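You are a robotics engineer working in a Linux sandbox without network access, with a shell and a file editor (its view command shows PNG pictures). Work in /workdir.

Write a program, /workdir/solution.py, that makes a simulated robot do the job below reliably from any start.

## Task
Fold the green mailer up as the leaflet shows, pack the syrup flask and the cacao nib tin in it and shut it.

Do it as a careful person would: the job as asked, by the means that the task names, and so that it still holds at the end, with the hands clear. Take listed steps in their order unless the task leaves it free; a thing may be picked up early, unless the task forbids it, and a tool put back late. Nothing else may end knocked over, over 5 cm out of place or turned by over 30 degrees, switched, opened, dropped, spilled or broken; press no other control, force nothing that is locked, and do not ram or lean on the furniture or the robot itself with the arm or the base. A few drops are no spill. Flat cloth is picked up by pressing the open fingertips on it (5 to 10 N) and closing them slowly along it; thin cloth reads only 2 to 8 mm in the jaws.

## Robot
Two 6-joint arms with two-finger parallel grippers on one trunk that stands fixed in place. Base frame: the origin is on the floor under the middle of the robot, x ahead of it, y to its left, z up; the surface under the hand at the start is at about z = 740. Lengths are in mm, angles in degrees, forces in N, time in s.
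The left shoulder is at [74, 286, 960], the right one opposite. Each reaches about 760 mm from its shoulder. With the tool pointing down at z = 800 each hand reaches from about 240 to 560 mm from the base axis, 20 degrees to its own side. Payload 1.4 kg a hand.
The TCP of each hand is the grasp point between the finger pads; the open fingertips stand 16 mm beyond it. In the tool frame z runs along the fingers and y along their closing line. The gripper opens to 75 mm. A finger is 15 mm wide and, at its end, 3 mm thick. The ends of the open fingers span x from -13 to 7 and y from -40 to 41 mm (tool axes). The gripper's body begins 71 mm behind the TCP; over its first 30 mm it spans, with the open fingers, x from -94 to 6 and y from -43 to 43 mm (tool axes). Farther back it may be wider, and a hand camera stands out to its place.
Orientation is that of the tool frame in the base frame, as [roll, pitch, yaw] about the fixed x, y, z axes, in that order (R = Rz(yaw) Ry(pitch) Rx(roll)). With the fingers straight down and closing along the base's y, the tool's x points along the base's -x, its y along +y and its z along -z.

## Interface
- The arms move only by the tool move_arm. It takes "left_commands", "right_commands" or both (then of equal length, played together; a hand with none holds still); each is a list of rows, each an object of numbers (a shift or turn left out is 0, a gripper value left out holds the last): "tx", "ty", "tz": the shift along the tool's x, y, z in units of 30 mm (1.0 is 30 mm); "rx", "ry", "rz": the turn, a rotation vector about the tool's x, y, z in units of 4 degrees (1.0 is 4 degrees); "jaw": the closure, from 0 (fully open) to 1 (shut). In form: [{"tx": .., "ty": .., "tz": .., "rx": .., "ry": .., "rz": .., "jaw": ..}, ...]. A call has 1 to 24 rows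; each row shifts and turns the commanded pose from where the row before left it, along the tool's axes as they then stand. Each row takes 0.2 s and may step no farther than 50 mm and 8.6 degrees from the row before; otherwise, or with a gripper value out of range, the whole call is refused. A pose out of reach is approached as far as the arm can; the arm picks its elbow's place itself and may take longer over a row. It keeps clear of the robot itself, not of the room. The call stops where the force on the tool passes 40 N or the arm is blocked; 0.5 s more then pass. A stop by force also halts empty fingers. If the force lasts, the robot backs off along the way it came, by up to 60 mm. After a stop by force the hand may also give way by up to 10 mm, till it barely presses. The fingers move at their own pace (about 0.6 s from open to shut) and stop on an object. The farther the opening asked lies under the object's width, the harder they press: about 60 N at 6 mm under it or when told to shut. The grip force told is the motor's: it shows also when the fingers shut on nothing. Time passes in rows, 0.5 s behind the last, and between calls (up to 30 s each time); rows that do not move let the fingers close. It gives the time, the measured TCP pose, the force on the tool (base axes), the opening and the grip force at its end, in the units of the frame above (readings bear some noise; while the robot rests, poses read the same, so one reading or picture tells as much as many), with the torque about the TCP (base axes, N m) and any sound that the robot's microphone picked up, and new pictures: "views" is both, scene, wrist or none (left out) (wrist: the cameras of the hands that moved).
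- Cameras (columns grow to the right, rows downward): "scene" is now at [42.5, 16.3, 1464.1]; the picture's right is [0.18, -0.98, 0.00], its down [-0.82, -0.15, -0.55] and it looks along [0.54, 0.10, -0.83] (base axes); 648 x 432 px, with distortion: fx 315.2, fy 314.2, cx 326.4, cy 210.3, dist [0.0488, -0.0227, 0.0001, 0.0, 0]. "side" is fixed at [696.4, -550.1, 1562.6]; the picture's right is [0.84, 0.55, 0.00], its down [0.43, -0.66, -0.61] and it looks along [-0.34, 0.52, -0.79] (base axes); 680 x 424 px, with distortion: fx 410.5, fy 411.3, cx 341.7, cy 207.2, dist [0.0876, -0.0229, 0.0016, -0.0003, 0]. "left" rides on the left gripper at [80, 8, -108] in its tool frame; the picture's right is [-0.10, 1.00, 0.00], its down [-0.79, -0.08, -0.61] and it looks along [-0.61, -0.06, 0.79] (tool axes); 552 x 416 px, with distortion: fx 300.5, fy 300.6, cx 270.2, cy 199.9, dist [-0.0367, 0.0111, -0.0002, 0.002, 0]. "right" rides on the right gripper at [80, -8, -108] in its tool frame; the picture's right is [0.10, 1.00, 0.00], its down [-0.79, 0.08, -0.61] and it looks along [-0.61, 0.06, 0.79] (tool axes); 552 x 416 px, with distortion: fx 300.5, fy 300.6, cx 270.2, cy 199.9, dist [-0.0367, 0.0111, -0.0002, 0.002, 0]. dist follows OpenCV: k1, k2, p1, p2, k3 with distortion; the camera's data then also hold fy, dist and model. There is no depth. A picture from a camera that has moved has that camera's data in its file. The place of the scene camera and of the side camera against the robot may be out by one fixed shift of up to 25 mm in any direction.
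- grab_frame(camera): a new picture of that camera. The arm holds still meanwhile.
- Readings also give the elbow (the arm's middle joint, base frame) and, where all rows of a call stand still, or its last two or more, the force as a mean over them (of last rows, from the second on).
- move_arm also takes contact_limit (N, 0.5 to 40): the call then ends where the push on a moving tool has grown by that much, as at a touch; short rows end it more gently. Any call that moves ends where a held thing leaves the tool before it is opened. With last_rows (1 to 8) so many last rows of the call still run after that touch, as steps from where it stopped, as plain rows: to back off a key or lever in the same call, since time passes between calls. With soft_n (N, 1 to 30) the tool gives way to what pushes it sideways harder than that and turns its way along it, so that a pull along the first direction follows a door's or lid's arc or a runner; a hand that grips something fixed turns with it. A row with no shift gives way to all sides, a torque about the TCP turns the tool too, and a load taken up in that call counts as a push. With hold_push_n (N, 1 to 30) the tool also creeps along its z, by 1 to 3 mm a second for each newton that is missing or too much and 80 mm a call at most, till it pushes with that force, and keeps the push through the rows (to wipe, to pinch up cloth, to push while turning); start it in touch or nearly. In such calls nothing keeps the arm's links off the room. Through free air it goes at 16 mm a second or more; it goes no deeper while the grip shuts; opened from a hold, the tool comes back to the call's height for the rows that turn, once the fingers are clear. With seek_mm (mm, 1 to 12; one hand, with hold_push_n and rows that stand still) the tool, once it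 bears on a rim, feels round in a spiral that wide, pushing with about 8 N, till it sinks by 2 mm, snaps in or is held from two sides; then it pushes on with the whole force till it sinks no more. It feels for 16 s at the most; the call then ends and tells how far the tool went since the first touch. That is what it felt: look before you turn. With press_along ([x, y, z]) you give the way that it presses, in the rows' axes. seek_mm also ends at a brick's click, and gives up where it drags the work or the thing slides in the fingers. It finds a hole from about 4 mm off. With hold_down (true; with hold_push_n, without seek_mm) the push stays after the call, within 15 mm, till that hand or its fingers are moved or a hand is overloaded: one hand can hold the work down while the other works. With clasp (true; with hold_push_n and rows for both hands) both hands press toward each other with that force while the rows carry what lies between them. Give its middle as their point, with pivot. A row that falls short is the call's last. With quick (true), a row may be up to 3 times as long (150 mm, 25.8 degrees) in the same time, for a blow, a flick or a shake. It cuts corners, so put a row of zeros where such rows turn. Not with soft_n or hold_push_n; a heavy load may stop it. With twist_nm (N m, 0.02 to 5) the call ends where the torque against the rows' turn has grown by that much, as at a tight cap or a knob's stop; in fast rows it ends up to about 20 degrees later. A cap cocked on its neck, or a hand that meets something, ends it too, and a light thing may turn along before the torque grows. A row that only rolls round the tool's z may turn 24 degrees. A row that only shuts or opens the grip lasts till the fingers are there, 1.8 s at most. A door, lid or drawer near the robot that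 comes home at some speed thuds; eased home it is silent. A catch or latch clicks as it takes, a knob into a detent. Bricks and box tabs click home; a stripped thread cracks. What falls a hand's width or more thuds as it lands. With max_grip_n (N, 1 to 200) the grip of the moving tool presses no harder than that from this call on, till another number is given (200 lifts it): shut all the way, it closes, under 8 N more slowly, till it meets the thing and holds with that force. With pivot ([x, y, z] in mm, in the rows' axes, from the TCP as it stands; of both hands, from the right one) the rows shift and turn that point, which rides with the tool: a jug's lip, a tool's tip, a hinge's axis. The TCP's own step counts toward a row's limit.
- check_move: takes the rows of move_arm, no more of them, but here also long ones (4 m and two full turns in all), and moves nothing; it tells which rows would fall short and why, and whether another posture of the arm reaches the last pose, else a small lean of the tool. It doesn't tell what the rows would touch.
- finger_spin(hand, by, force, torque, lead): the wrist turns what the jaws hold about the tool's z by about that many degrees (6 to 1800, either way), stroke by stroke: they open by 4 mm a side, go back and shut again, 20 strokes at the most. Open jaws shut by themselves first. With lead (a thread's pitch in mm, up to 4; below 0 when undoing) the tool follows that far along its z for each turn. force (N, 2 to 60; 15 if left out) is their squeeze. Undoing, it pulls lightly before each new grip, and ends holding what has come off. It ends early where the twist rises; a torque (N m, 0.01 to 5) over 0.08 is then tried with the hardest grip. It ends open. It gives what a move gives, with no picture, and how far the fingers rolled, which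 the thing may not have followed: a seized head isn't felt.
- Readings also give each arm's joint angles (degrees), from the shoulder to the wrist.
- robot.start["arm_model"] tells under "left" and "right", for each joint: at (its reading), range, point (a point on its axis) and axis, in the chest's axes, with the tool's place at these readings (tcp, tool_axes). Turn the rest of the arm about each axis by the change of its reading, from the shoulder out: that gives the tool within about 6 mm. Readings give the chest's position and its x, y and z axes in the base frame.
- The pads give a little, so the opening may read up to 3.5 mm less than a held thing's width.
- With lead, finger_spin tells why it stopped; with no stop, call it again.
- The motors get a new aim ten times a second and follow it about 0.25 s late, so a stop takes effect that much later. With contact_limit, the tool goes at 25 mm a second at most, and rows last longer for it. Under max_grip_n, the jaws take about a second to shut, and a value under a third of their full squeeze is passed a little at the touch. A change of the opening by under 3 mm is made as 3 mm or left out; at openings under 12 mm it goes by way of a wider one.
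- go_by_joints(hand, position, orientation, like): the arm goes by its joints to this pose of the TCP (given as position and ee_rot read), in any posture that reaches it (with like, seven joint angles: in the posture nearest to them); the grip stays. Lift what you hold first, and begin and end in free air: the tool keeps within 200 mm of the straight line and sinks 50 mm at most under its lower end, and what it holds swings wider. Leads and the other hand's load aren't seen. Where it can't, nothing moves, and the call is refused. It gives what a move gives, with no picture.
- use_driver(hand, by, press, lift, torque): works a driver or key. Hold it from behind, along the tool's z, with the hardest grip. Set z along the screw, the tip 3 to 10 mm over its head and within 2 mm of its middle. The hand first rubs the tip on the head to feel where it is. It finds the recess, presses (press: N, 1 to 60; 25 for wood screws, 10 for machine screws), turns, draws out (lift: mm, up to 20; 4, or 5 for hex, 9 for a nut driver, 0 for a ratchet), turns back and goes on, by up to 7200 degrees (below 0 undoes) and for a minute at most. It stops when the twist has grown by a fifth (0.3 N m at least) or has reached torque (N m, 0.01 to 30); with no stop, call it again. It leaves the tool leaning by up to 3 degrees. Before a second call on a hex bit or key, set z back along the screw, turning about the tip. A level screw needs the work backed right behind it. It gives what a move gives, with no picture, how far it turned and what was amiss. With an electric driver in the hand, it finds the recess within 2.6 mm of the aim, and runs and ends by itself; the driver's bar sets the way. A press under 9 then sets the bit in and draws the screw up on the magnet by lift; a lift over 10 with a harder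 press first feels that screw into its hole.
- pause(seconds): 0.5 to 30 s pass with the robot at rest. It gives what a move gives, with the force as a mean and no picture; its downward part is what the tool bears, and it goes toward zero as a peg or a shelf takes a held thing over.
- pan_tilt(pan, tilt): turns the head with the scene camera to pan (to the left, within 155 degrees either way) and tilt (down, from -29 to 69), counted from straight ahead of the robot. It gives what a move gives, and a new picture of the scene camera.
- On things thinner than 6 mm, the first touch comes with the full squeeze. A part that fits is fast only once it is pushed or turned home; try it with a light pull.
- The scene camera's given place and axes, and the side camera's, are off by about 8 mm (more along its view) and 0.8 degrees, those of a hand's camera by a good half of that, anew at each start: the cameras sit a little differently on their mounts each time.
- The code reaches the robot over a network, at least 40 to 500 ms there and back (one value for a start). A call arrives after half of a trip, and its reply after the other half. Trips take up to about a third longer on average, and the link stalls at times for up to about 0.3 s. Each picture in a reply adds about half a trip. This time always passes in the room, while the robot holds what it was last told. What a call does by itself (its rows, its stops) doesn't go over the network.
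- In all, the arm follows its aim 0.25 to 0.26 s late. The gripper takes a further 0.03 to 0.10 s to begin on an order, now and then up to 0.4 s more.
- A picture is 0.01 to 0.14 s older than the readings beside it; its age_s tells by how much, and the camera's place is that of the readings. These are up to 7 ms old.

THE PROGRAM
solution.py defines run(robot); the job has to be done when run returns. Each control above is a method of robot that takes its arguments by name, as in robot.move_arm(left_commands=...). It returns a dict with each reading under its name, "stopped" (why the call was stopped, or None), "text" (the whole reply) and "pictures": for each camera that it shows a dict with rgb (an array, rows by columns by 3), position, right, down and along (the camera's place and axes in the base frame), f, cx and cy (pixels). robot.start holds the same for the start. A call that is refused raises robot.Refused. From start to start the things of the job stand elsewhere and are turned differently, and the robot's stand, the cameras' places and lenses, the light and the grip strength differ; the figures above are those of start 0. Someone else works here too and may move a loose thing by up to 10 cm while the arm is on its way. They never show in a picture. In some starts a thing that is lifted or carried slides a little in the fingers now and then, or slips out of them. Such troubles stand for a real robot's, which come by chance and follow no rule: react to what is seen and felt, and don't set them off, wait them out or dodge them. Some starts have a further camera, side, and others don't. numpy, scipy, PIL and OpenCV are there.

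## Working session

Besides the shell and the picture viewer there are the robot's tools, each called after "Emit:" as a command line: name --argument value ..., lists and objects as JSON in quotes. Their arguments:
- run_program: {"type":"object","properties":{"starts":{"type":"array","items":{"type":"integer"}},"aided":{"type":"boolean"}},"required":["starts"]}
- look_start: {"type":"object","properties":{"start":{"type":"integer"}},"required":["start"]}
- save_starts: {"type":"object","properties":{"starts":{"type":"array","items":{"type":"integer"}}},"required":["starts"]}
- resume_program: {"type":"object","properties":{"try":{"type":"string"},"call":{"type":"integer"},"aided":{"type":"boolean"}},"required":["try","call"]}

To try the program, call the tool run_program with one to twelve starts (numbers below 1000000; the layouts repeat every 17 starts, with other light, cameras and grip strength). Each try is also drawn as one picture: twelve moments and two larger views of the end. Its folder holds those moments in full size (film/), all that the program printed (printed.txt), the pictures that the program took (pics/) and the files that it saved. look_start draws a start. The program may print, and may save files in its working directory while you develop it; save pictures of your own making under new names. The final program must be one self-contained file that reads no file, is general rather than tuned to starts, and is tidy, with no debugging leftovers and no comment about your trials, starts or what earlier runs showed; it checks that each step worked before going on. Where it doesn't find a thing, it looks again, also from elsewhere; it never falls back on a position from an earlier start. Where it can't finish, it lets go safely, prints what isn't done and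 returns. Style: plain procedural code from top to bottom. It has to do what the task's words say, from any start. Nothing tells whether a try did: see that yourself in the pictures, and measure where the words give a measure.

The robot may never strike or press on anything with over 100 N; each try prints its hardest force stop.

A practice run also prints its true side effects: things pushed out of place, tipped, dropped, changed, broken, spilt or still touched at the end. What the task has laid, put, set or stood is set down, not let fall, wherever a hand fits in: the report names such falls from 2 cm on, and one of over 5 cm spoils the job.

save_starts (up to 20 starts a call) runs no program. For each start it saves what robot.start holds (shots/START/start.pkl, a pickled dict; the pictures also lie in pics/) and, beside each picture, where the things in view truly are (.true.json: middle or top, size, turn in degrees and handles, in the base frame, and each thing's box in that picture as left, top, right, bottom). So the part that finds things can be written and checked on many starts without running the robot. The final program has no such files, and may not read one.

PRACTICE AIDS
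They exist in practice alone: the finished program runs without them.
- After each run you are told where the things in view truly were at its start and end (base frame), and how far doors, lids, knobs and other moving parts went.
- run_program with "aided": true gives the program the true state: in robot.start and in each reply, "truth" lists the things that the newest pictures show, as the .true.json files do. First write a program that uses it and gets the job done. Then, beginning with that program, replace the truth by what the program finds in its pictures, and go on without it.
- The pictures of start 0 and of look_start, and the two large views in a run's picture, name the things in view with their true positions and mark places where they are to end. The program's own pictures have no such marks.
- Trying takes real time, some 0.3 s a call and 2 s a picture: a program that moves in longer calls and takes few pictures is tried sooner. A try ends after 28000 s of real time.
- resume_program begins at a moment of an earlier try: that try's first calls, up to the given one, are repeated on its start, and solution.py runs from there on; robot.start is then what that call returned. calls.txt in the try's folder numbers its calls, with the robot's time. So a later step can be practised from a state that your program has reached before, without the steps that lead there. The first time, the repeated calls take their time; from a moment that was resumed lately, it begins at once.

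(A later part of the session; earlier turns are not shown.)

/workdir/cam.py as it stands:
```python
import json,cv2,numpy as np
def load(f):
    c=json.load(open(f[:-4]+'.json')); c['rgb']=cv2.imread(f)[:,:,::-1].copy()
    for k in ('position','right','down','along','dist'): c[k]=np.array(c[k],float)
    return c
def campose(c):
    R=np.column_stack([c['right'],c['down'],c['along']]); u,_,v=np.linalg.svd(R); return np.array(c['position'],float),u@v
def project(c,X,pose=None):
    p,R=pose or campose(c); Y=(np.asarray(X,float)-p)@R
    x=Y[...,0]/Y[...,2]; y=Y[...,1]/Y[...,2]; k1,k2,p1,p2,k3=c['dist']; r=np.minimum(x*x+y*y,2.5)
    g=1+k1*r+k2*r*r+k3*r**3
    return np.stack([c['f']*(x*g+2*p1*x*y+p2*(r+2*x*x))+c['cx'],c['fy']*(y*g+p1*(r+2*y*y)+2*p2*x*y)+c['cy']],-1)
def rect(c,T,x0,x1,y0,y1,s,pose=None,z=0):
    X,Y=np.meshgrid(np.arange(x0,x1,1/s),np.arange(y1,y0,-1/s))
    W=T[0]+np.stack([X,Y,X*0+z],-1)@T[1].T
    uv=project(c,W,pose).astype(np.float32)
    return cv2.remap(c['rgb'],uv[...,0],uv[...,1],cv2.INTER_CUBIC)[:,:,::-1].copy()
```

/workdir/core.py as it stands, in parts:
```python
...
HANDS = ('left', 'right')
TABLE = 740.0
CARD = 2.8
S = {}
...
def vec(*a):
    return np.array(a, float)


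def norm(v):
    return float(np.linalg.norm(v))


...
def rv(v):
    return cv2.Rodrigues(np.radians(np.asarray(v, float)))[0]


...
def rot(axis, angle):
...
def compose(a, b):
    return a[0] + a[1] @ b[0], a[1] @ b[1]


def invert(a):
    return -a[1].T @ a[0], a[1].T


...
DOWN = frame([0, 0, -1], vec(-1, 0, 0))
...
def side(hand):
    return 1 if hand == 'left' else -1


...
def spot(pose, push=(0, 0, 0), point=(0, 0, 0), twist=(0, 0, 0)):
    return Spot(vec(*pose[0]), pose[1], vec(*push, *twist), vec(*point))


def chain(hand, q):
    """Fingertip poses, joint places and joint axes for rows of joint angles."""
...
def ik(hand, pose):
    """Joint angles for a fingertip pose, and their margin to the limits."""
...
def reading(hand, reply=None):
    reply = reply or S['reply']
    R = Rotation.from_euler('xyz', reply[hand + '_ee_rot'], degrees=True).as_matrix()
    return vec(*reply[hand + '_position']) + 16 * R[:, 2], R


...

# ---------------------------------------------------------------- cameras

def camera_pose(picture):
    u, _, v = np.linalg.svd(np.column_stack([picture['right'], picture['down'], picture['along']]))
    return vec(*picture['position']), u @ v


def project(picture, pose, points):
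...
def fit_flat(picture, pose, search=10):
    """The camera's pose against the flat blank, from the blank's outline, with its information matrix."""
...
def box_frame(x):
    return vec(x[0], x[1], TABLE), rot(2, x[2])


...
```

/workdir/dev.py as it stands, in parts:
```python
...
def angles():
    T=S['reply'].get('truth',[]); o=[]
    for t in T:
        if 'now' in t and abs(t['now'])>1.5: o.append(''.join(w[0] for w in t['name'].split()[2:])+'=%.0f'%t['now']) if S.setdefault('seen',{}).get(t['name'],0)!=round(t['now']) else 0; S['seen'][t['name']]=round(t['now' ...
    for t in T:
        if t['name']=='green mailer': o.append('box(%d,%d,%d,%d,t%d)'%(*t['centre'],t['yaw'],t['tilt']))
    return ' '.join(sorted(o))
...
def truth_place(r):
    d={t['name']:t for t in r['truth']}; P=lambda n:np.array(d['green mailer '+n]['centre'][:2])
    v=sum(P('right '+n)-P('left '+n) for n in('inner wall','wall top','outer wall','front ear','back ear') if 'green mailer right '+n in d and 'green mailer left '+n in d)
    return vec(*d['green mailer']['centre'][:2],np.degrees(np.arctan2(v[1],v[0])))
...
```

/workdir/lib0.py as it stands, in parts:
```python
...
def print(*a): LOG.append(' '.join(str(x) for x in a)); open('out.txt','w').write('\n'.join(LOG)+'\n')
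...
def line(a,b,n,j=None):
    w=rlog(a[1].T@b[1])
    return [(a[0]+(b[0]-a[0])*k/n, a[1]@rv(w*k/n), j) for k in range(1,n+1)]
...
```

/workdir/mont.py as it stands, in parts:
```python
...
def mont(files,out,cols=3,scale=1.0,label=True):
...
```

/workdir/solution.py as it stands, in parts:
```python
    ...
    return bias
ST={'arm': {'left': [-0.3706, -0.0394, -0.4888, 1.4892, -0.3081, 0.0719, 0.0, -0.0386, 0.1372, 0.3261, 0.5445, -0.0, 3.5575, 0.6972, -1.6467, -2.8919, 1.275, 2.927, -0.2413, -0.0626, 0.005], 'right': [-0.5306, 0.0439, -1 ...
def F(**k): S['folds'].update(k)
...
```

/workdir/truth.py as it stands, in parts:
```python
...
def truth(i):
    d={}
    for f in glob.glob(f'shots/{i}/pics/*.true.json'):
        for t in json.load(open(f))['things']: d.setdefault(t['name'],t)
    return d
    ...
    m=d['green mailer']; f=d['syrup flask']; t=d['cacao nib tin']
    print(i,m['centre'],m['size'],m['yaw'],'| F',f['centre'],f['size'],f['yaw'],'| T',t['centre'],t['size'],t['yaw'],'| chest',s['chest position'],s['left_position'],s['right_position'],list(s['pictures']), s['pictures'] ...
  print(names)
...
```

View /workdir/v/a.png

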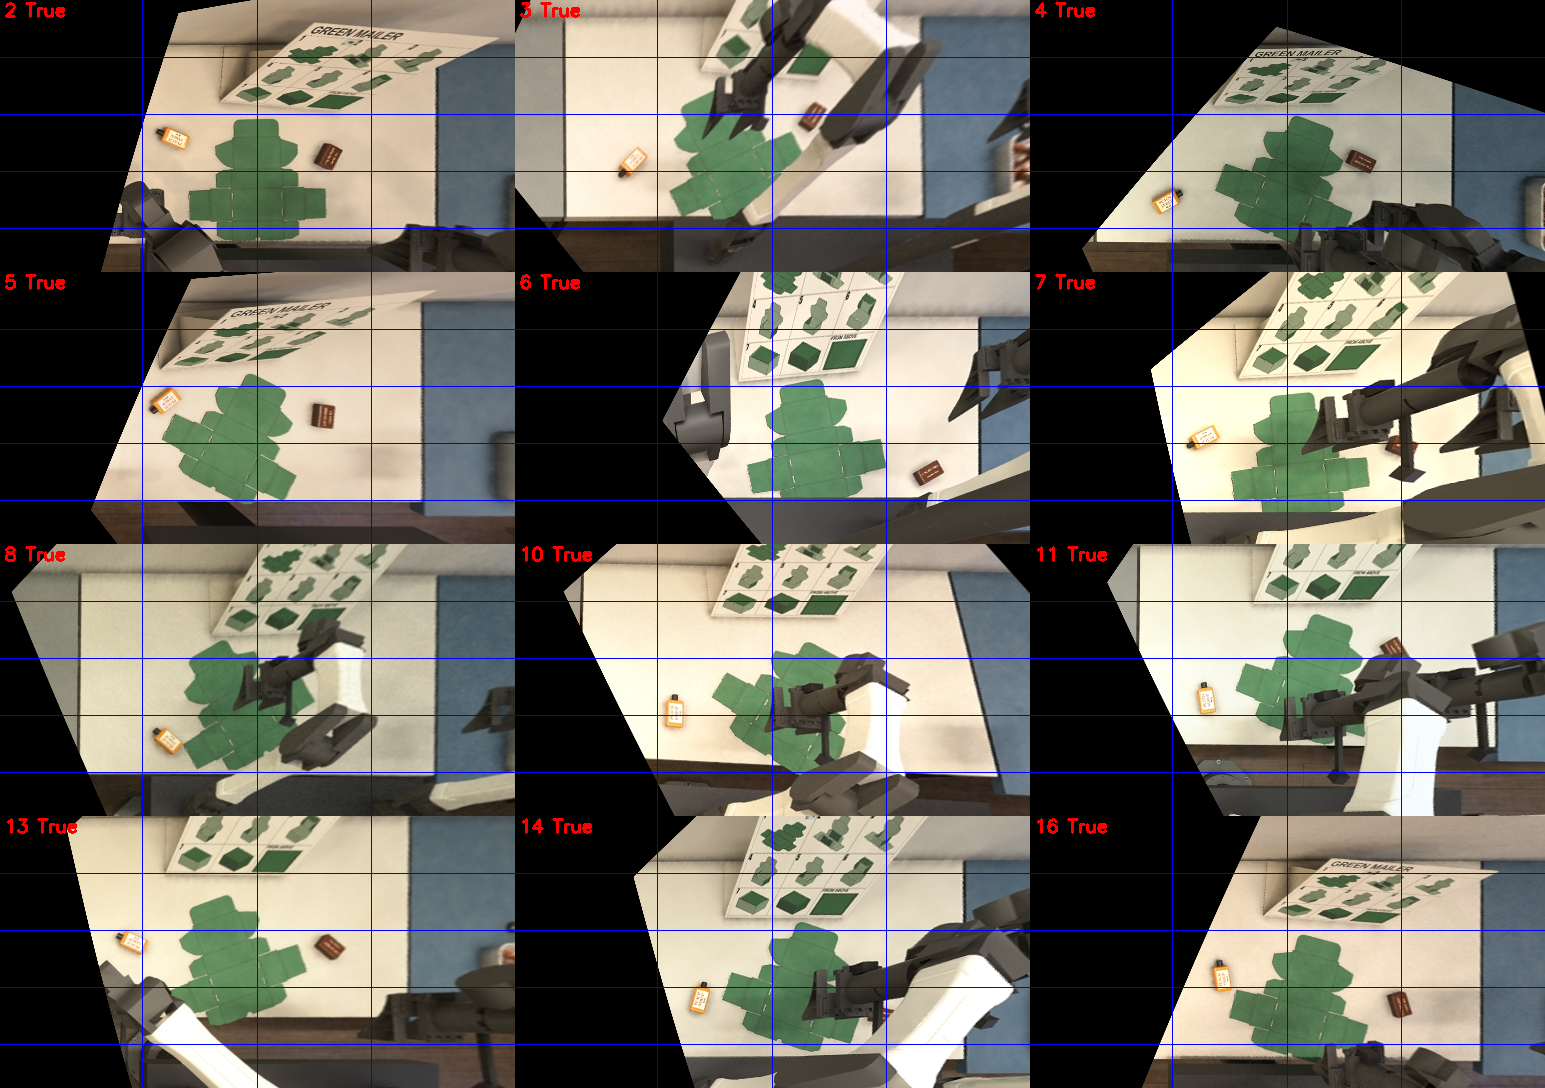

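```bash
cd /workdir
mkdir -p old && cp core.py box.py dev.py dry.py model.py old/ && python3 - <<'E'
import re
src=open('/workdir/core.py').read()
i=src.index('# ---------------------------------------------------------------- cameras')
open('/workdir/arms.py','w').write(src[:i].rstrip()+'\n')
open('/workdir/cams.py','w').write('\n\n'+src[i:])
E
cat > mailer.py <<'E'


# ---------------------------------------------------------------- the mailer

# each panel's parent, a point of its crease, the way it extends from there and its corners, in the flat blank
PANELS = {
    'base': (None, (0, 0), (0, 0), [(-93.2, -56.5), (93.2, -56.5), (93.2, 56.5), (-93.2, 56.5)]),
    'front': ('base', (0, -56.5), (0, -1), [(-90, -124.6), (90, -124.6), (90, -56.5), (-90, -56.5)]),
    'back': ('base', (0, 56.5), (0, 1), [(-90, 56.5), (90, 56.5), (90, 125.6), (-90, 125.6)]),
    'lid': ('back', (0, 125.6), (0, 1), [(-82, 125.6), (82, 125.6), (82, 235.3), (-82, 235.3)]),
    'tuck': ('lid', (0, 235.3), (0, 1), [(-77.7, 235.3), (77.7, 235.3), (77.7, 283), (72, 293), (60, 297.3),
                                         (-60, 297.3), (-72, 293), (-77.7, 283)])}
for which in HANDS:
    for part, parent, corners in (
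            (' wall', 'base', [(93.2, 57.2), (93.2, -57.2), (162.3, -57.2), (162.3, 57.2)]),
            (' top', which + ' wall', [(162.3, 53.2), (162.3, -53.2), (169, -53.2), (169, 53.2)]),
            (' lining', which + ' top', [(169, 53.2), (169, -53.2), (236.5, -50.8), (236.5, 50.8)]),
            (' front ear', 'front', [(90, -58.8), (90, -122.5), (120, -121), (143, -108), (143, -59.5)]),
            (' back ear', 'back', [(90, 58.8), (90, 122.5), (120, 121), (143, 108), (143, 59.5)]),
            (' wing', 'lid', [(82, 127), (82, 229), (142.5, 207.5), (142.5, 174), (125, 148.7), (104, 133)])):
        PANELS[which + part] = (parent, (-side(which) * corners[0][0], 0), (-side(which), 0),
                                [(-side(which) * x, y) for x, y in corners])


def panel(name, folds):
    """The pose that takes the flat blank to where this panel is, given the angles of the creases."""
    parent, point, way, _ = PANELS[name]
    if parent is None:
        return np.zeros(3), np.eye(3)
    point, R = vec(*point, CARD / 2), rv(vec(way[1], -way[0], 0) * folds.get(name, 0))
    return compose(panel(parent, folds), (point - R @ point, R))


def on(name, folds, point):
    p, R = panel(name, folds)
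    return p + R @ vec(*point)


def cut_sides(name):
    """The sides of a panel that are cut edges, not creases."""
    corners = np.array(PANELS[name][3])
    creases = [(point, way) for key, (parent, point, way, _) in PANELS.items() if parent and name in (key, parent)]
    pairs = [[k, (k + 1) % len(corners)] for k in range(len(corners))]
    return [pair for pair in pairs if all(abs((corners[pair] - point) @ way).max() > .1 for point, way in creases)]


CUTS = {name: cut_sides(name) for name in PANELS}
SLOTS = np.array([[(x * u, y * v, CARD) for u, v in ((85.3, 17.5), (90, 17.5), (90, 41), (85.3, 41))]
                  for x in (1, -1) for y in (1, -1)])


def ori(hand, yaw=0, out=0, back=0):
    """Fingers down in the mailer's axes: yaw 0 has the camera to the front, 90 to the hand's own side;
    the hand leans out to that side and back toward the robot."""
    s = side(hand)
    return rv([back, -s * out, 0]) @ rot(2, 90 - s * yaw) @ DOWN


def at(p, R, push=(0, 0, 0), point=(0, 0, 0), twist=(0, 0, 0)):
    """A spot given in the mailer's axes."""
    axes = S['box'][1]
    return spot(compose(S['box'], (vec(*p), R)), axes @ vec(*push), point, axes @ vec(*twist))


def local(pose):
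    return compose(invert(S['box']), pose)
E
cat > eyes.py <<'E'


# ---------------------------------------------------------------- seeing the mailer

View = namedtuple('View', 'picture pose colours green known')


def balanced(picture):
    """The picture with the table top made white."""
    rgb = cv2.GaussianBlur(picture['rgb'].astype(np.float32), (0, 0), .5)
    light = rgb.min(2)
    return rgb / np.median(rgb[light >= np.percentile(light, 80)], 0)


def view_of(picture, pose):
    """How much of each pixel is green card, and which pixels no arm or dark thing hides."""
    colours, square = balanced(picture), np.ones((3, 3), np.uint8)
    excess = colours[..., 1] - colours[..., 0]
    pure = np.clip((excess / (colours[..., 1] + colours[..., 0] + .03) - .1) / .16, 0, 1)
    share = np.clip(excess / np.maximum(cv2.dilate(excess, square), .05), 0, 1)
    green = np.maximum(pure, share * cv2.dilate(pure, square))
    dark = np.uint8((colours.max(2) < .42) & (pure < .3))
    hidden = cv2.dilate(cv2.morphologyEx(dark, cv2.MORPH_OPEN, np.ones((4, 4), np.uint8)), square, iterations=2)
    for h in HANDS:
        joints = chain(h, ik(h, reading(h))[0])[2][0, 1:5]
        for a, b in zip(joints, joints[1:]):
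            depth = min((a - pose[0]) @ pose[1][:, 2], (b - pose[0]) @ pose[1][:, 2])
            if depth > 100:
                cv2.line(hidden, *np.int32(project(picture, pose, [a, b])).tolist(), 1, int(picture['f'] * 110 / depth))
    return View(picture, pose, colours, green, np.float32(hidden == 0))


def drawn(view, place, folds, window):
    """The mailer's green faces as they would show in a window (left, top, width, height) of a view."""
    pose = compose(invert(box_frame(place)), view.pose)
    canvas, slabs = np.zeros((window[3] * 3, window[2] * 3), np.uint8), []
    for name, (_, _, _, corners) in PANELS.items():
        p, R = panel(name, folds)
        heights = (0, CARD) if (pose[0] - p) @ R[:, 2] > CARD / 2 else (CARD, 0)
        slabs.append((name, np.array([[(x, y, z) for x, y in corners] for z in heights]) @ R.T + p))

    def pixels(points):
        return np.int32((project(view.picture, pose, points) - window[:2] + 1 / 3) * 48)

    for name, slab in sorted(slabs, key=lambda s: -norm(s[1].mean((0, 1)) - pose[0])):
        far, near = pixels(slab)
        cv2.fillConvexPoly(canvas, cv2.convexHull(np.vstack([far, near])), 255, 8, 4)
        for i, j in CUTS[name]:
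            cv2.fillConvexPoly(canvas, np.array([far[i], far[j], near[j], near[i]]), 0, 8, 4)
        cv2.fillConvexPoly(canvas, near, 255, 8, 4)
        if name == 'base':
            cv2.fillPoly(canvas, list(pixels(SLOTS)), 0, 8, 4)
    return np.float32(cv2.resize(canvas, window[2:], interpolation=cv2.INTER_AREA)) / 255


def search_mailer(view, place, folds, turns):
    """Where in the whole picture the mailer fits best."""
    signs, best = (2 * view.green - 1) * view.known, (-np.inf, None)
    size = signs.shape[::-1]
    for turn in turns:
        u, v = np.int32(project(view.picture, view.pose, vec(*place[:2], TABLE))).tolist()
        shape = drawn(view, place + [0, 0, turn], folds, (u - 150, v - 150, 300, 300))
        scores = cv2.filter2D(signs, -1, shape, anchor=(150, 150), borderType=cv2.BORDER_CONSTANT)
        if scores.max() > best[0]:
            best = scores.max(), vec(*on_table(view, np.unravel_index(scores.T.argmax(), size))[:2], place[2] + turn)
    return best[1]


def on_table(view, pixel, height=0):
    """The point of a level over the table that shows at a pixel."""
    ray = vec(0, 0, 1)
    for _ in range(6):
        ray[:2] += (pixel - project(view.picture, (np.zeros(3), np.eye(3)), ray * 100)) / view.picture['f']
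    ray = view.pose[1] @ ray
    return view.pose[0] + ray * (TABLE + height - view.pose[0][2]) / ray[2]


def fit_mailer(view, place, folds, free=(), scan=()):
    """The mailer's place and the angles of the free creases that match a view best, and the share left amiss.
    The creases in scan are tried through their whole range."""
    names = list(dict.fromkeys([*scan, *free]))
    reach = np.array([(x, y, z) for x in (-260, 260) for y in (-150, 320) for z in (0, 130)], float)
    corners = project(view.picture, compose(invert(box_frame(place)), view.pose), reach)
    low, high = (np.int32(np.clip(c, 0, view.green.shape[::-1])).tolist() for c in (corners.min(0), corners.max(0)))
    window = *low, high[0] - low[0], high[1] - low[1]
    green, known = (image[low[1]:high[1], low[0]:high[0]] for image in (view.green, view.known))
    x = vec(*place, *(folds.get(name, 0) for name in names))
    steps = vec(1.5, 1.5, .5, *[2.5] * len(names))

    def misses(y, blur):
        wrong = (drawn(view, y[:3], {**folds, **dict(zip(names, y[3:]))}, window) - green) * known
        return cv2.GaussianBlur(wrong, (0, 0), blur).ravel()

    for blur in (3, 1.5, .8):
        for k in range(3, 3 + len(scan) * (blur > 1)):
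            trials = [np.r_[x[:k], angle, x[k + 1:]] for angle in (x[k], *range(0, 121, 8))]
            x = min(trials, key=lambda y: norm(misses(y, .8)))
        for _ in range(4):
            r = misses(x, blur)
            J = np.array([misses(x + d, blur) - misses(x - d, blur) for d in np.diag(steps)]).T / 2
            move_by = -np.linalg.solve(J.T @ J + .02 * np.eye(len(x)), J.T @ r)
            x = min((x + steps * np.clip(move_by * f, -6, 6) for f in (0, .5, 1, 2)), key=lambda y: norm(misses(y, blur)))
            if abs(move_by).max() < .15:
                break
    folds = {**folds, **dict(zip(names, x[3:].tolist()))}
    shape = drawn(view, x[:3], folds, window) * known
    near_it = cv2.dilate(shape, np.ones((9, 9), np.uint8)) > .5
    return x[:3], folds, float((abs(misses(x, 1.2)).reshape(shape.shape)[near_it] > .5).sum() / (shape.sum() + 1))
E
cat > vt.py <<'E'
import json,glob,sys,time,pickle
exec(''.join(open(f).read() for f in ('arms.py','cams.py','mailer.py','eyes.py')))
import cam,mont
np.set_printoptions(precision=1,suppress=True,linewidth=200)
NAME={'front wall':'front','back wall':'back','lid':'lid','tuck flap':'tuck'}
for h in HANDS:
    for a,b in (('outer wall','wall'),('wall top','top'),('inner wall','lining'),('front ear','front ear'),('back ear','back ear'),('lid wing','wing')): NAME[h+' '+a]=h+' '+b
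def true(f):
    T=json.load(open(f[:-4]+'.true.json')); folds={NAME[t['name'][13:]]:t['now'] for t in T['things'] if 'now' in t and t['name'][13:] in NAME}
    m=[t for t in T['things'] if t['name']=='green mailer']
    return T['time_s'],(vec(*m[0]['centre'][:2],m[0]['yaw']) if m else None),folds
def reply_at(run,t):
    R=[r[3] for r in pickle.load(open(run+'/rec.pkl','rb')) if 'left_position' in r[3] and r[3]['t']<=t+.01]
    return R[-1] if R else None
def overlay(view,place,folds,k=3):
    u,v=np.int32(project(view.picture,view.pose,vec(*place[:2],TABLE))); w=(int(u-100),int(v-115),200,150)
    sl=np.s_[w[1]:w[1]+w[3],w[0]:w[0]+w[2]]; d=drawn(view,place,folds,w)
    a=view.picture['rgb'][sl][:,:,::-1]; b=np.uint8(np.dstack([1-view.known[sl],view.green[sl],d])*255)
    return cv2.resize(np.vstack([a,b]),None,fx=2,fy=2,interpolation=cv2.INTER_NEAREST)
E
cat > t.py <<'E'
exec(open('vt.py').read())
print(glob.glob('runs/008_start1/pics/*scene.png'),glob.glob('runs/026_start1/pics/*scene.png'))
f=sorted(glob.glob('runs/026_start1/pics/*scene.png'))[0]; pic=cam.load(f); B=box_frame((377,31,-86.7))
r=fit_flat(pic,compose(invert(B),camera_pose(pic)),3); pose=compose(B,r['pose']); print(pose[0]-pic['position'],r['count'])
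out=[]
for run,ns in (('030',[76]),('035',[98,119,132]),('037',[135,148,171,184]),('038',[245,252]),('040',[272,311,323]),('045',[332,373])):
  for n in ns:
    f='runs/%s_start1/pics/%03d_scene.png'%(run,n); pic=cam.load(f); t,place,folds=true(f); S['reply']=reply_at('runs/%s_start1'%run,t) or S['reply']
    v=view_of(pic,pose); print(run,n,place,{k:round(x) for k,x in folds.items() if abs(x)>2},len(folds))
    out.append(overlay(v,place if place is not None else vec(368,8,-90),folds))
mont.mont(out[:8],'v/a.png',4)
E
python3 t.py
```

```text
['runs/008_start1/pics/023_scene.png', 'runs/008_start1/pics/000_scene.png', 'runs/008_start1/pics/002_scene.png'] ['runs/026_start1/pics/039_scene.png', 'runs/026_start1/pics/059_scene.png', 'runs/026_start1/pics/048_scene.png', 'runs/026_start1/pics/025_scene.png']
[ -9.   13.  -17.5] 415Traceback (most recent call last):
  File "/workdir/t.py", line 8, in <module>
    f='runs/%s_start1/pics/%03d_scene.png'%(run,n); pic=cam.load(f); t,place,folds=true(f); S['reply']=reply_at('runs/%s_start1'%run,t) or S['reply']
                                                                                   ~~~~^^^
  File "<string>", line 9, in true
FileNotFoundError: [Errno 2] No such file or directory: 'runs/030_start1/pics/076_scene.true.json'
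```

View /workdir/v/a.png

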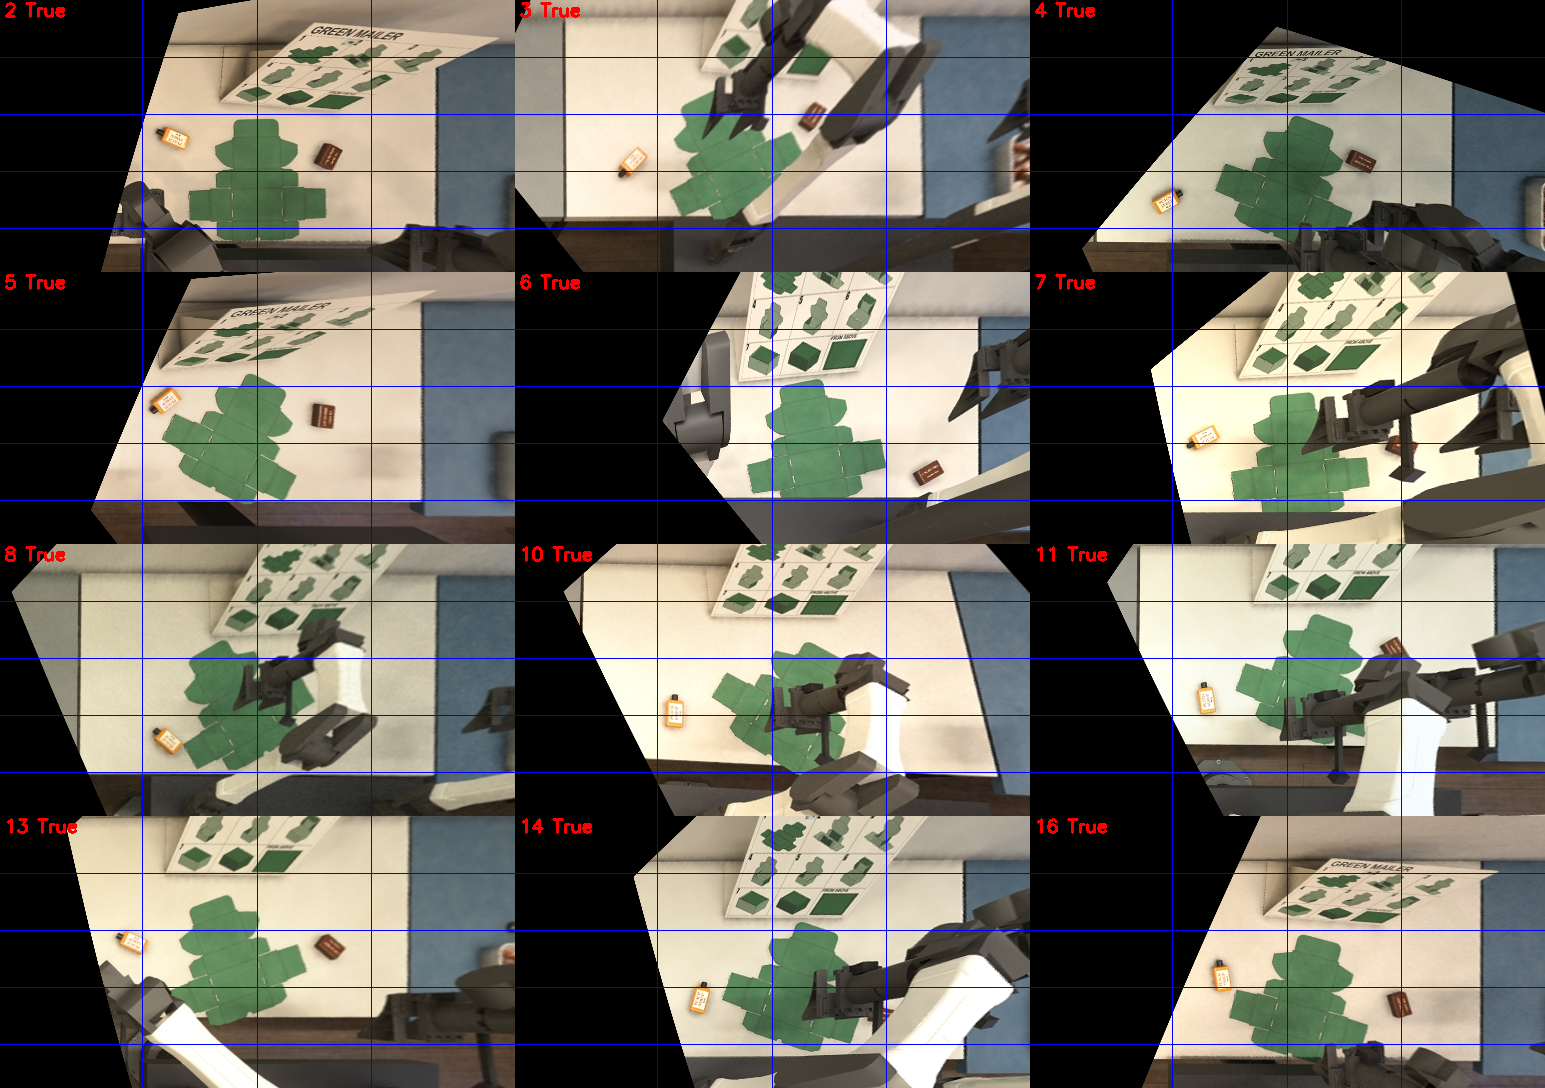

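```bash
cd /workdir && python3 - <<'E'
s=open('vt.py').read()
a=s.index('def true(f)'); b=s.index('def overlay')
s=s[:a]+'''def true(T):
    folds={NAME[t['name'][13:]]:t['now'] for t in T if 'now' in t and t['name'][13:] in NAME}
    m=[t for t in T if t['name']=='green mailer']
    return (vec(*m[0]['centre'][:2],m[0]['yaw']) if m and m[0]['tilt']<3 else None),folds
def shots(run,camera='scene'):
    """(file, last reading, place, folds) of each grabbed picture"""
    R=pickle.load(open(run+'/rec.pkl','rb')); o=[]; last=None; folds={}
    for r in R:
        if 'left_position' in r[3]: last=r[3]
        place,f=true(r[3].get('truth',[])); folds={**folds,**f}
        if r[0]=='grab_frame' and r[1]['camera']==camera: o.append((last,place,folds))
    files=sorted(glob.glob(run+'/pics/*_%s.png'%camera))[-len(o):]
    return [(f,*x) for f,x in zip(files,o) if x[0]]
'''+s[b:]
open('vt.py','w').write(s)
E
cat > t.py <<'E'
exec(open('vt.py').read())
f='runs/026_start1/pics/025_scene.png'; pic=cam.load(f); B=box_frame((377,31,-86.7))
r=fit_flat(pic,compose(invert(B),camera_pose(pic)),3); pose=compose(B,r['pose'])
out=[]
for run,ns in (('030',[76]),('035',[98,119,132]),('037',[135,148,171,184]),('038',[245,252]),('040',[272,311,323]),('045',[332,373])):
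  for f,reply,place,folds in shots('runs/%s_start1'%run):
    if int(f[-13:-10]) not in ns: continue
    pic=cam.load(f); S['reply']=reply
    v=view_of(pic,pose); print(run,f[-13:-10],place,{k:round(x) for k,x in folds.items() if abs(x)>2},len(folds))
    out.append(overlay(v,place if place is not None else vec(368,8,-90),folds))
mont.mont([out[k] for k in (0,1,5,7,9,11,13,14)],'v/a.png',4)
E
python3 t.py
```

```text
030 076 [368.   8. -90.] {'front': 71, 'back': 56, 'right wall': 2} 16
035 098 [368.   8. -90.] {'left front ear': 74, 'left back ear': 69, 'right wall': 2, 'back': 54, 'front': 60} 16
035 119 [368.   8. -89.] {'left front ear': 74, 'left back ear': 69, 'right front ear': 78, 'right wall': 2, 'right back ear': 23, 'back': 56, 'front': 57} 16
035 132 [367.   8. -90.] {'left front ear': 74, 'left back ear': 69, 'right front ear': 78, 'right wall': 48, 'right back ear': 56, 'back': 46, 'front': 57} 16
037 148 [368.   8. -90.] {'right wall': 64, 'back': 46, 'right front ear': 88, 'left back ear': 69, 'left front ear': 74, 'front': 55, 'right back ear': 79} 15
037 171 [368.   7. -90.] {'right wall': 60, 'back': 66, 'right front ear': 88, 'left back ear': 77, 'left front ear': 84, 'front': 71, 'right back ear': 79} 15
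037 184 [368.   7. -90.] {'right wall': 59, 'back': 85, 'right front ear': 88, 'left back ear': 72, 'left front ear': 80, 'front': 85, 'right back ear': 84} 15
038 245 [369.   6. -90.] {'right front ear': 90, 'right wall': 90, 'right lining': 113, 'right top': 67, 'left back ear': 82, 'left front ear': 84, 'right back ear': 90, 'left wall': 51, 'front': 84, 'left top': 51, 'back': 85, 'left lining': 60} 15
038 252 [367.  -3. -89.] {'right front ear': 88, 'right wall': 85, 'right lining': 65, 'right top': 52, 'left back ear': 78, 'left front ear': 84, 'right back ear': 88, 'left wall': 51, 'front': 80, 'left top': 47, 'back': 84, 'left lining': 59} 15
040 272 [368.   5. -90.] {'right lining': 87, 'right wall': 90, 'right top': 92, 'right front ear': 90, 'left lining': 88, 'left top': 92, 'front': 89, 'back': 89, 'left wall': 90, 'left front ear': 90, 'left back ear': 90} 15
040 311 [368.   5. -90.] {'right lining': 87, 'right wall': 90, 'right top': 92, 'right front ear': 90, 'left lining': 88, 'left top': 92, 'front': 89, 'back': 89, 'left wall': 90, 'left front ear': 90, 'left back ear': 90} 15
040 323 [373.   7. -91.] {'right lining': 87, 'right wall': 90, 'right top': 92, 'right front ear': 90, 'left lining': 88, 'left top': 92, 'front': 89, 'right wing': 37, 'back': 90, 'left wall': 90, 'left front ear': 90, 'left back ear': 90, 'left wing': 39} 15
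045 332 [389.  -1. -89.] {'right wing': 93, 'left wing': 94, 'right top': 92, 'left top': 92, 'right wall': 90, 'left wall': 90, 'right front ear': 90, 'right lining': 87, 'right back ear': 90, 'left front ear': 90, 'left lining': 88, 'left back ear': 90, 'back': 90} 15
045 373 [388.  -1. -89.] {'right wing': 93, 'left wing': 93, 'right top': 92, 'left top': 91, 'right wall': 90, 'left wall': 90, 'right front ear': 90, 'right lining': 87, 'right back ear': 90, 'left front ear': 90, 'left lining': 88, 'left back ear': 90, 'tuck': 88, 'lid': 91, 'back': 91, 'front': 89} 16Traceback (most recent call last):
  File "/workdir/t.py", line 11, in <module>
    mont.mont([out[k] for k in (0,1,5,7,9,11,13,14)],'v/a.png',4)
               ~~~^^^
IndexError: list index out of range
```

View /workdir/v/a.png

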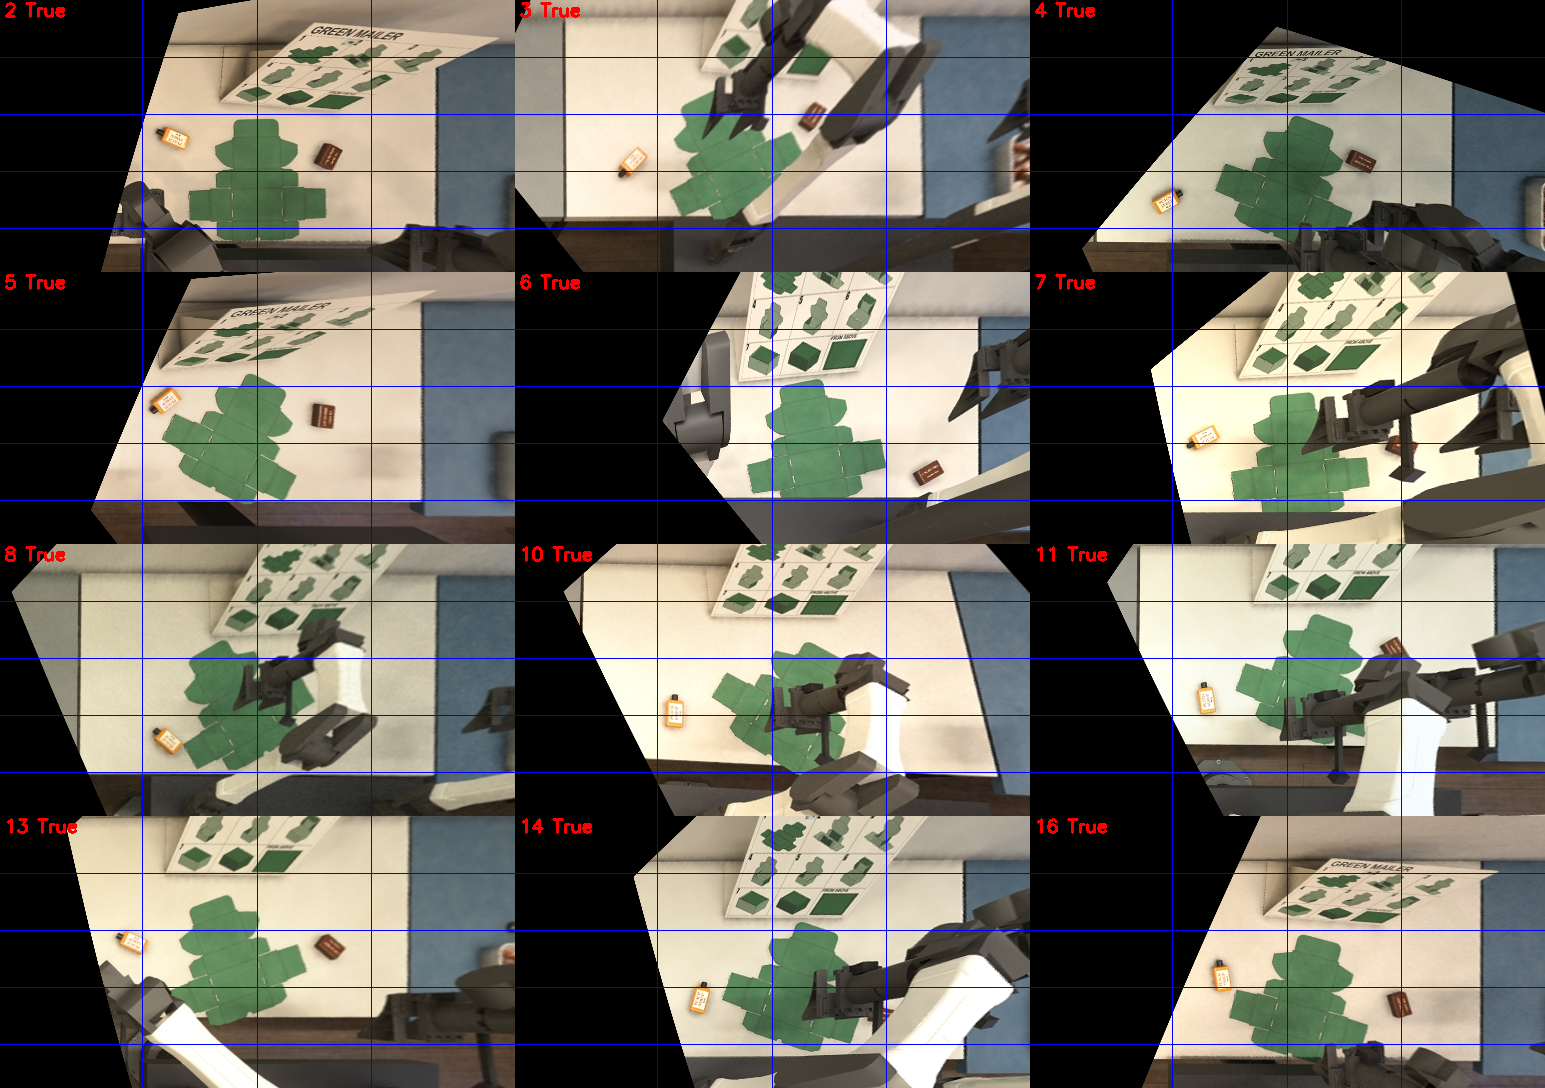

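```bash
cd /workdir && rm v/a.png; sed -i 's/(0,1,5,7,9,11,13,14)/(0,1,4,6,8,10,12,13)/' t.py && python3 t.py >/dev/null
```

```text
(no output)
```

View /workdir/v/a.png

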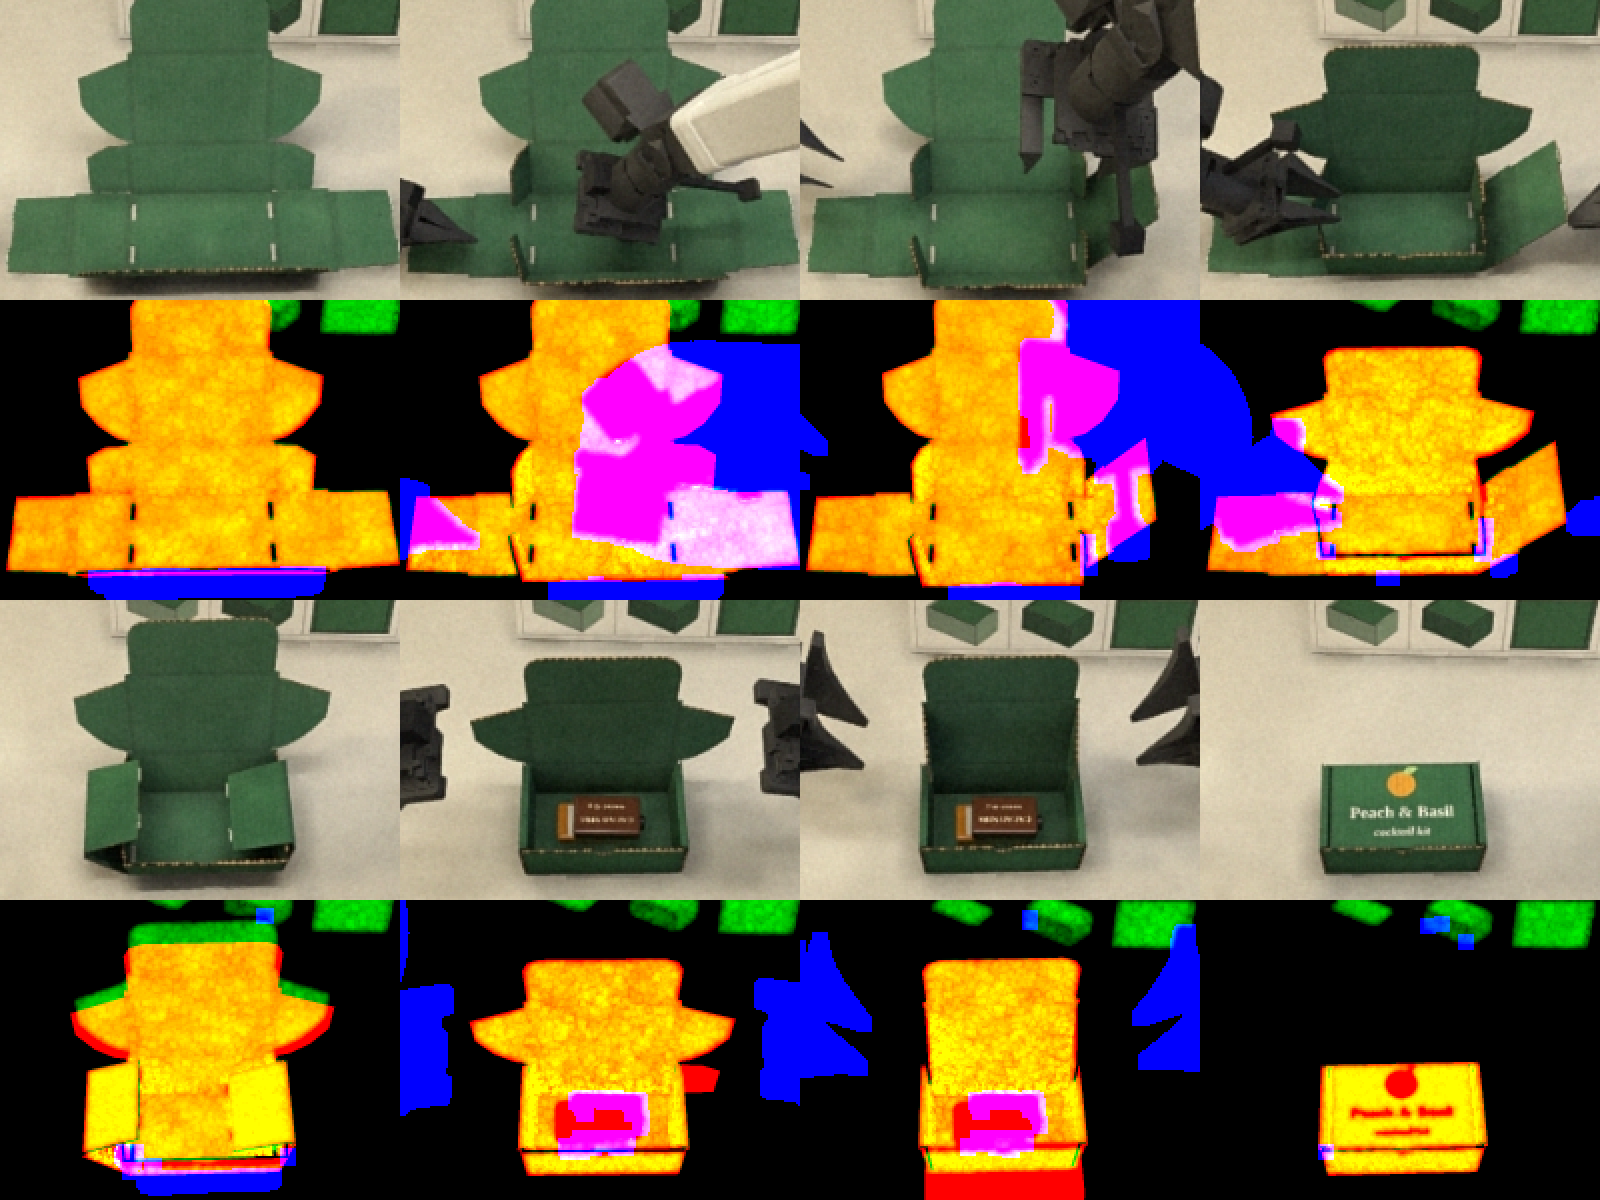

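```bash
cd /workdir && python3 - <<'E'
s=open('eyes.py').read()
a=s.index('def view_of'); b=s.index('def drawn')
s=s[:a]+'''def view_of(picture, pose):
    """How much of each pixel is green card, and which pixels the robot does not hide."""
    colours, square = balanced(picture), np.ones((3, 3), np.uint8)
    excess = colours[..., 1] - colours[..., 0]
    tint = excess / (colours[..., 1] + colours[..., 0] + .03)
    pure = np.clip((tint / np.median(np.r_[.25, tint[tint > .12]]) - .3) / .45, 0, 1)
    wide = np.ones((5, 5), np.uint8)
    share = np.clip(1.12 * excess / np.maximum(cv2.dilate(cv2.blur(excess, (3, 3)), wide), .05), 0, 1)
    green = np.maximum(pure, share * cv2.dilate(pure, wide))
    links, hands = np.zeros((2, *green.shape), np.uint8)
    for h in HANDS:
        tips, _, joints, _ = (value[0] for value in chain(h, ik(h, reading(h))[0]))
        for mask, a, b, width in ((links, joints[1], joints[2], 100), (links, joints[2], joints[3], 95),
                                  (hands, joints[3], tips, 280)):
            depth = ((a + b) / 2 - pose[0]) @ pose[1][:, 2]
            if depth > 150:
                cv2.line(mask, *np.int32(project(picture, pose, [a, b])).tolist(), 1, int(picture['f'] * width / depth))
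    cv2.fillConvexPoly(links, np.int32(project(picture, pose, PLATE)), 1)
    dark = cv2.morphologyEx(hands & (colours.max(2) < .52) & (pure < .3), cv2.MORPH_OPEN, np.ones((4, 4), np.uint8))
    return View(picture, pose, colours, green, np.float32(links | cv2.dilate(dark, square, iterations=2) == 0))


'''+s[b:]
s=s.replace("View = named","PLATE = [(170, -400, 893), (170, 400, 893), (-100, 400, 893), (-100, -400, 893)]\nView = named")
open('eyes.py','w').write(s)
E
cat > t.py <<'E'
exec(open('vt.py').read())
f='runs/026_start1/pics/025_scene.png'; pic=cam.load(f); B=box_frame((377,31,-86.7))
r=fit_flat(pic,compose(invert(B),camera_pose(pic)),3); pose=compose(B,r['pose'])
out=[]; rng=np.random.default_rng(0)
EARS=[h+' '+e+' ear' for h in HANDS for e in('front','back')]
for run in ('030','035','036','037','038','040','045'):
  for f,reply,place,folds in shots('runs/%s_start1'%run):
    if place is None: continue
    pic=cam.load(f); S['reply']=reply; v=view_of(pic,pose); t=time.time()
    if run>='040':
        for k in EARS+['front','back']: folds.setdefault(k,90)
    if run<'038': free=['front','back','right wall']; scan=EARS
    elif run=='038': free=['front','back']; scan=['left wall','left top','left lining']
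    else: free=['back']; scan=['left wing','right wing','tuck','lid'] if f[-13:-10]>'272' else ['left wall','left top','left lining']
    g={**folds,**{k:folds.get(k,0)+rng.normal()*6 for k in free}}
    if run<'038': g.update({k:75 for k in EARS})
    p,F,bad=fit_mailer(v,place+rng.normal(size=3)*[5,5,2],g,free,scan)
    print(run,f[-13:-10],p-place,' '.join('%s %d/%d'%(''.join(w[0] for w in k.split()),F[k],folds.get(k,-1)) for k in free+scan),'bad %.3f t %.1f'%(bad,time.time()-t))
E
python3 t.py
```

```text
030 076 [ 2.  -2.   0.7] f 68/70 b 54/56 rw 0/2 lfe 0/-1 lbe 8/0 rfe 0/-1 rbe 17/1 bad 0.014 t 1.5
035 098 [ 1.3 -2.4  0.7] f 60/59 b 53/53 rw 0/2 lfe 71/73 lbe 69/69 rfe 1/0 rbe 75/0 bad 0.023 t 1.4
035 102 [ 0.2 -1.1  0.5] f 60/59 b 51/53 rw 2/2 lfe 74/73 lbe 70/69 rfe 0/0 rbe -1/0 bad 0.013 t 1.5
035 119 [ 0.9 -1.7 -0.6] f 57/57 b 53/55 rw 1/2 lfe 74/73 lbe 75/69 rfe 81/78 rbe 29/23 bad 0.021 t 1.7
035 132 [ 2.4 -1.3  0.6] f 56/56 b 48/45 rw 45/47 lfe 73/73 lbe 75/69 rfe 80/78 rbe 58/55 bad 0.021 t 1.7
036 165 [-0.8 -0.5  0.4] f 71/71 b 62/66 rw 12/14 lfe 78/73 lbe 75/69 rfe 80/77 rbe 75/53 bad 0.048 t 1.7
036 176 [ 0.  -0.7  0.4] f 93/92 b 62/65 rw 0/0 lfe 70/70 lbe 77/69 rfe 75/77 rbe 75/53 bad 0.047 t 1.4
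037 148 [ 1.6 -1.4  0.7] f 55/54 b 45/46 rw 64/63 lfe 73/73 lbe 70/69 rfe 89/87 rbe 79/78 bad 0.006 t 1.4
037 160 [ 3.4 -3.2  0.9] f 52/55 b 51/47 rw 61/63 lfe 79/83 lbe 76/78 rfe 96/87 rbe 75/78 bad 0.021 t 1.8
037 171 [-0.3 -0.8  0.3] f 70/71 b 63/66 rw 60/59 lfe 83/83 lbe 81/76 rfe 92/87 rbe 75/78 bad 0.030 t 1.3
037 181 [ 1.  -0.1  0.7] f 84/84 b 85/84 rw 57/58 lfe 80/80 lbe 74/72 rfe 128/87 rbe 75/84 bad 0.000 t 1.1
037 184 [ 1.  -0.   0.7] f 84/84 b 85/84 rw 58/58 lfe 82/80 lbe 72/72 rfe 89/87 rbe 90/84 bad 0.002 t 1.1
038 214 [ 1.5 -0.9  0.5] f 84/85 b 86/86 lw -3/0 lt 5/0 ll 5/-1 bad 0.000 t 0.9
038 221 [ 1.3 -1.3  0.5] f 83/84 b 85/85 lw -2/0 lt 5/0 ll 5/-1 bad 0.000 t 0.8
038 235 [ 1.8 -1.   0.2] f 82/84 b 85/84 lw 37/40 lt 3/1 ll 3/1 bad 0.000 t 0.8
038 245 [1.9 0.2 0.3] f 82/84 b 85/84 lw 52/51 lt 59/50 ll 68/59 bad 0.000 t 0.9
038 252 [-0.5 -0.6 -0.1] f 76/80 b 75/84 lw 52/50 lt 36/47 ll 68/59 bad 0.012 t 0.8
040 262 [ 0.5 -0.7 -0.2] b 83/83 lw 89/89 lt 55/78 ll 118/100 bad 0.000 t 0.6
040 272 [ 1.  -0.3 -0.1] b 89/89 lw 89/89 lt 57/91 ll 120/87 bad 0.000 t 0.7
040 274 [ 1.  -0.2 -0.2] b 88/89 lw 0/0 rw 0/0 t -2/0 l 2/-1 bad 0.000 t 0.7
040 293 [ 1.1 -0.5  0.3] b 89/89 lw -1/0 rw -2/0 t -4/0 l 0/-1 bad 0.091 t 0.9
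040 294 [ 1.4 -0.5  0.2] b 89/89 lw 0/0 rw -1/0 t -3/0 l 0/-1 bad 0.092 t 0.7
040 311 [ 1.3 -0.6  0.3] b 89/89 lw 0/0 rw -1/0 t -3/0 l 1/-1 bad 0.105 t 0.9
040 312 [ 1.4 -0.6  0.2] b 88/89 lw 0/0 rw -1/0 t -3/0 l 1/-1 bad 0.108 t 0.9
040 319 [ 1.2 -1.3 -0.1] b 84/89 lw 77/77 rw 77/77 t 21/0 l 0/0 bad 0.004 t 0.7
040 323 [ 0.7 -0.8  0.2] b 87/90 lw 40/38 rw 38/37 t -1/0 l 5/0 bad 0.020 t 0.9
040 328 [ 0.7 -0.9 -0.6] b 88/91 lw 39/39 rw 38/39 t -3/0 l 11/5 bad 0.021 t 1.5
040 331 [ 0.6 -0.6 -0.3] b 88/91 lw 40/39 rw 40/39 t -2/0 l 7/1 bad 0.022 t 1.3
040 334 [ 0.3 -0.6  0.3] b 88/91 lw 40/39 rw 40/39 t -2/0 l 6/1 bad 0.086 t 1.2
040 335 [ 0.3 -0.6  0.2] b 88/91 lw 39/39 rw 39/39 t -2/0 l 6/1 bad 0.086 t 1.2
045 325 [ 0.5 -0.8  0.6] b 83/90 lw 60/59 rw 59/58 t -5/0 l 12/1 bad 0.021 t 1.5
045 332 [ 1.  -0.   0.1] b 71/89 lw 94/93 rw 92/93 t 4/0 l 22/-1 bad 0.049 t 1.6
045 333 [1.  0.1 0. ] b 69/89 lw 94/93 rw 92/93 t -20/0 l 32/-1 bad 0.047 t 1.4
045 343 [ 0.7 -0.7  0.5] b 85/89 lw 95/93 rw 93/93 t 59/61 l 6/-1 bad 0.005 t 1.4
045 373 [ 1.2 -0.8 -0. ] b 91/91 lw 70/93 rw 104/93 t 85/88 l 87/91 bad 0.038 t 1.6
```

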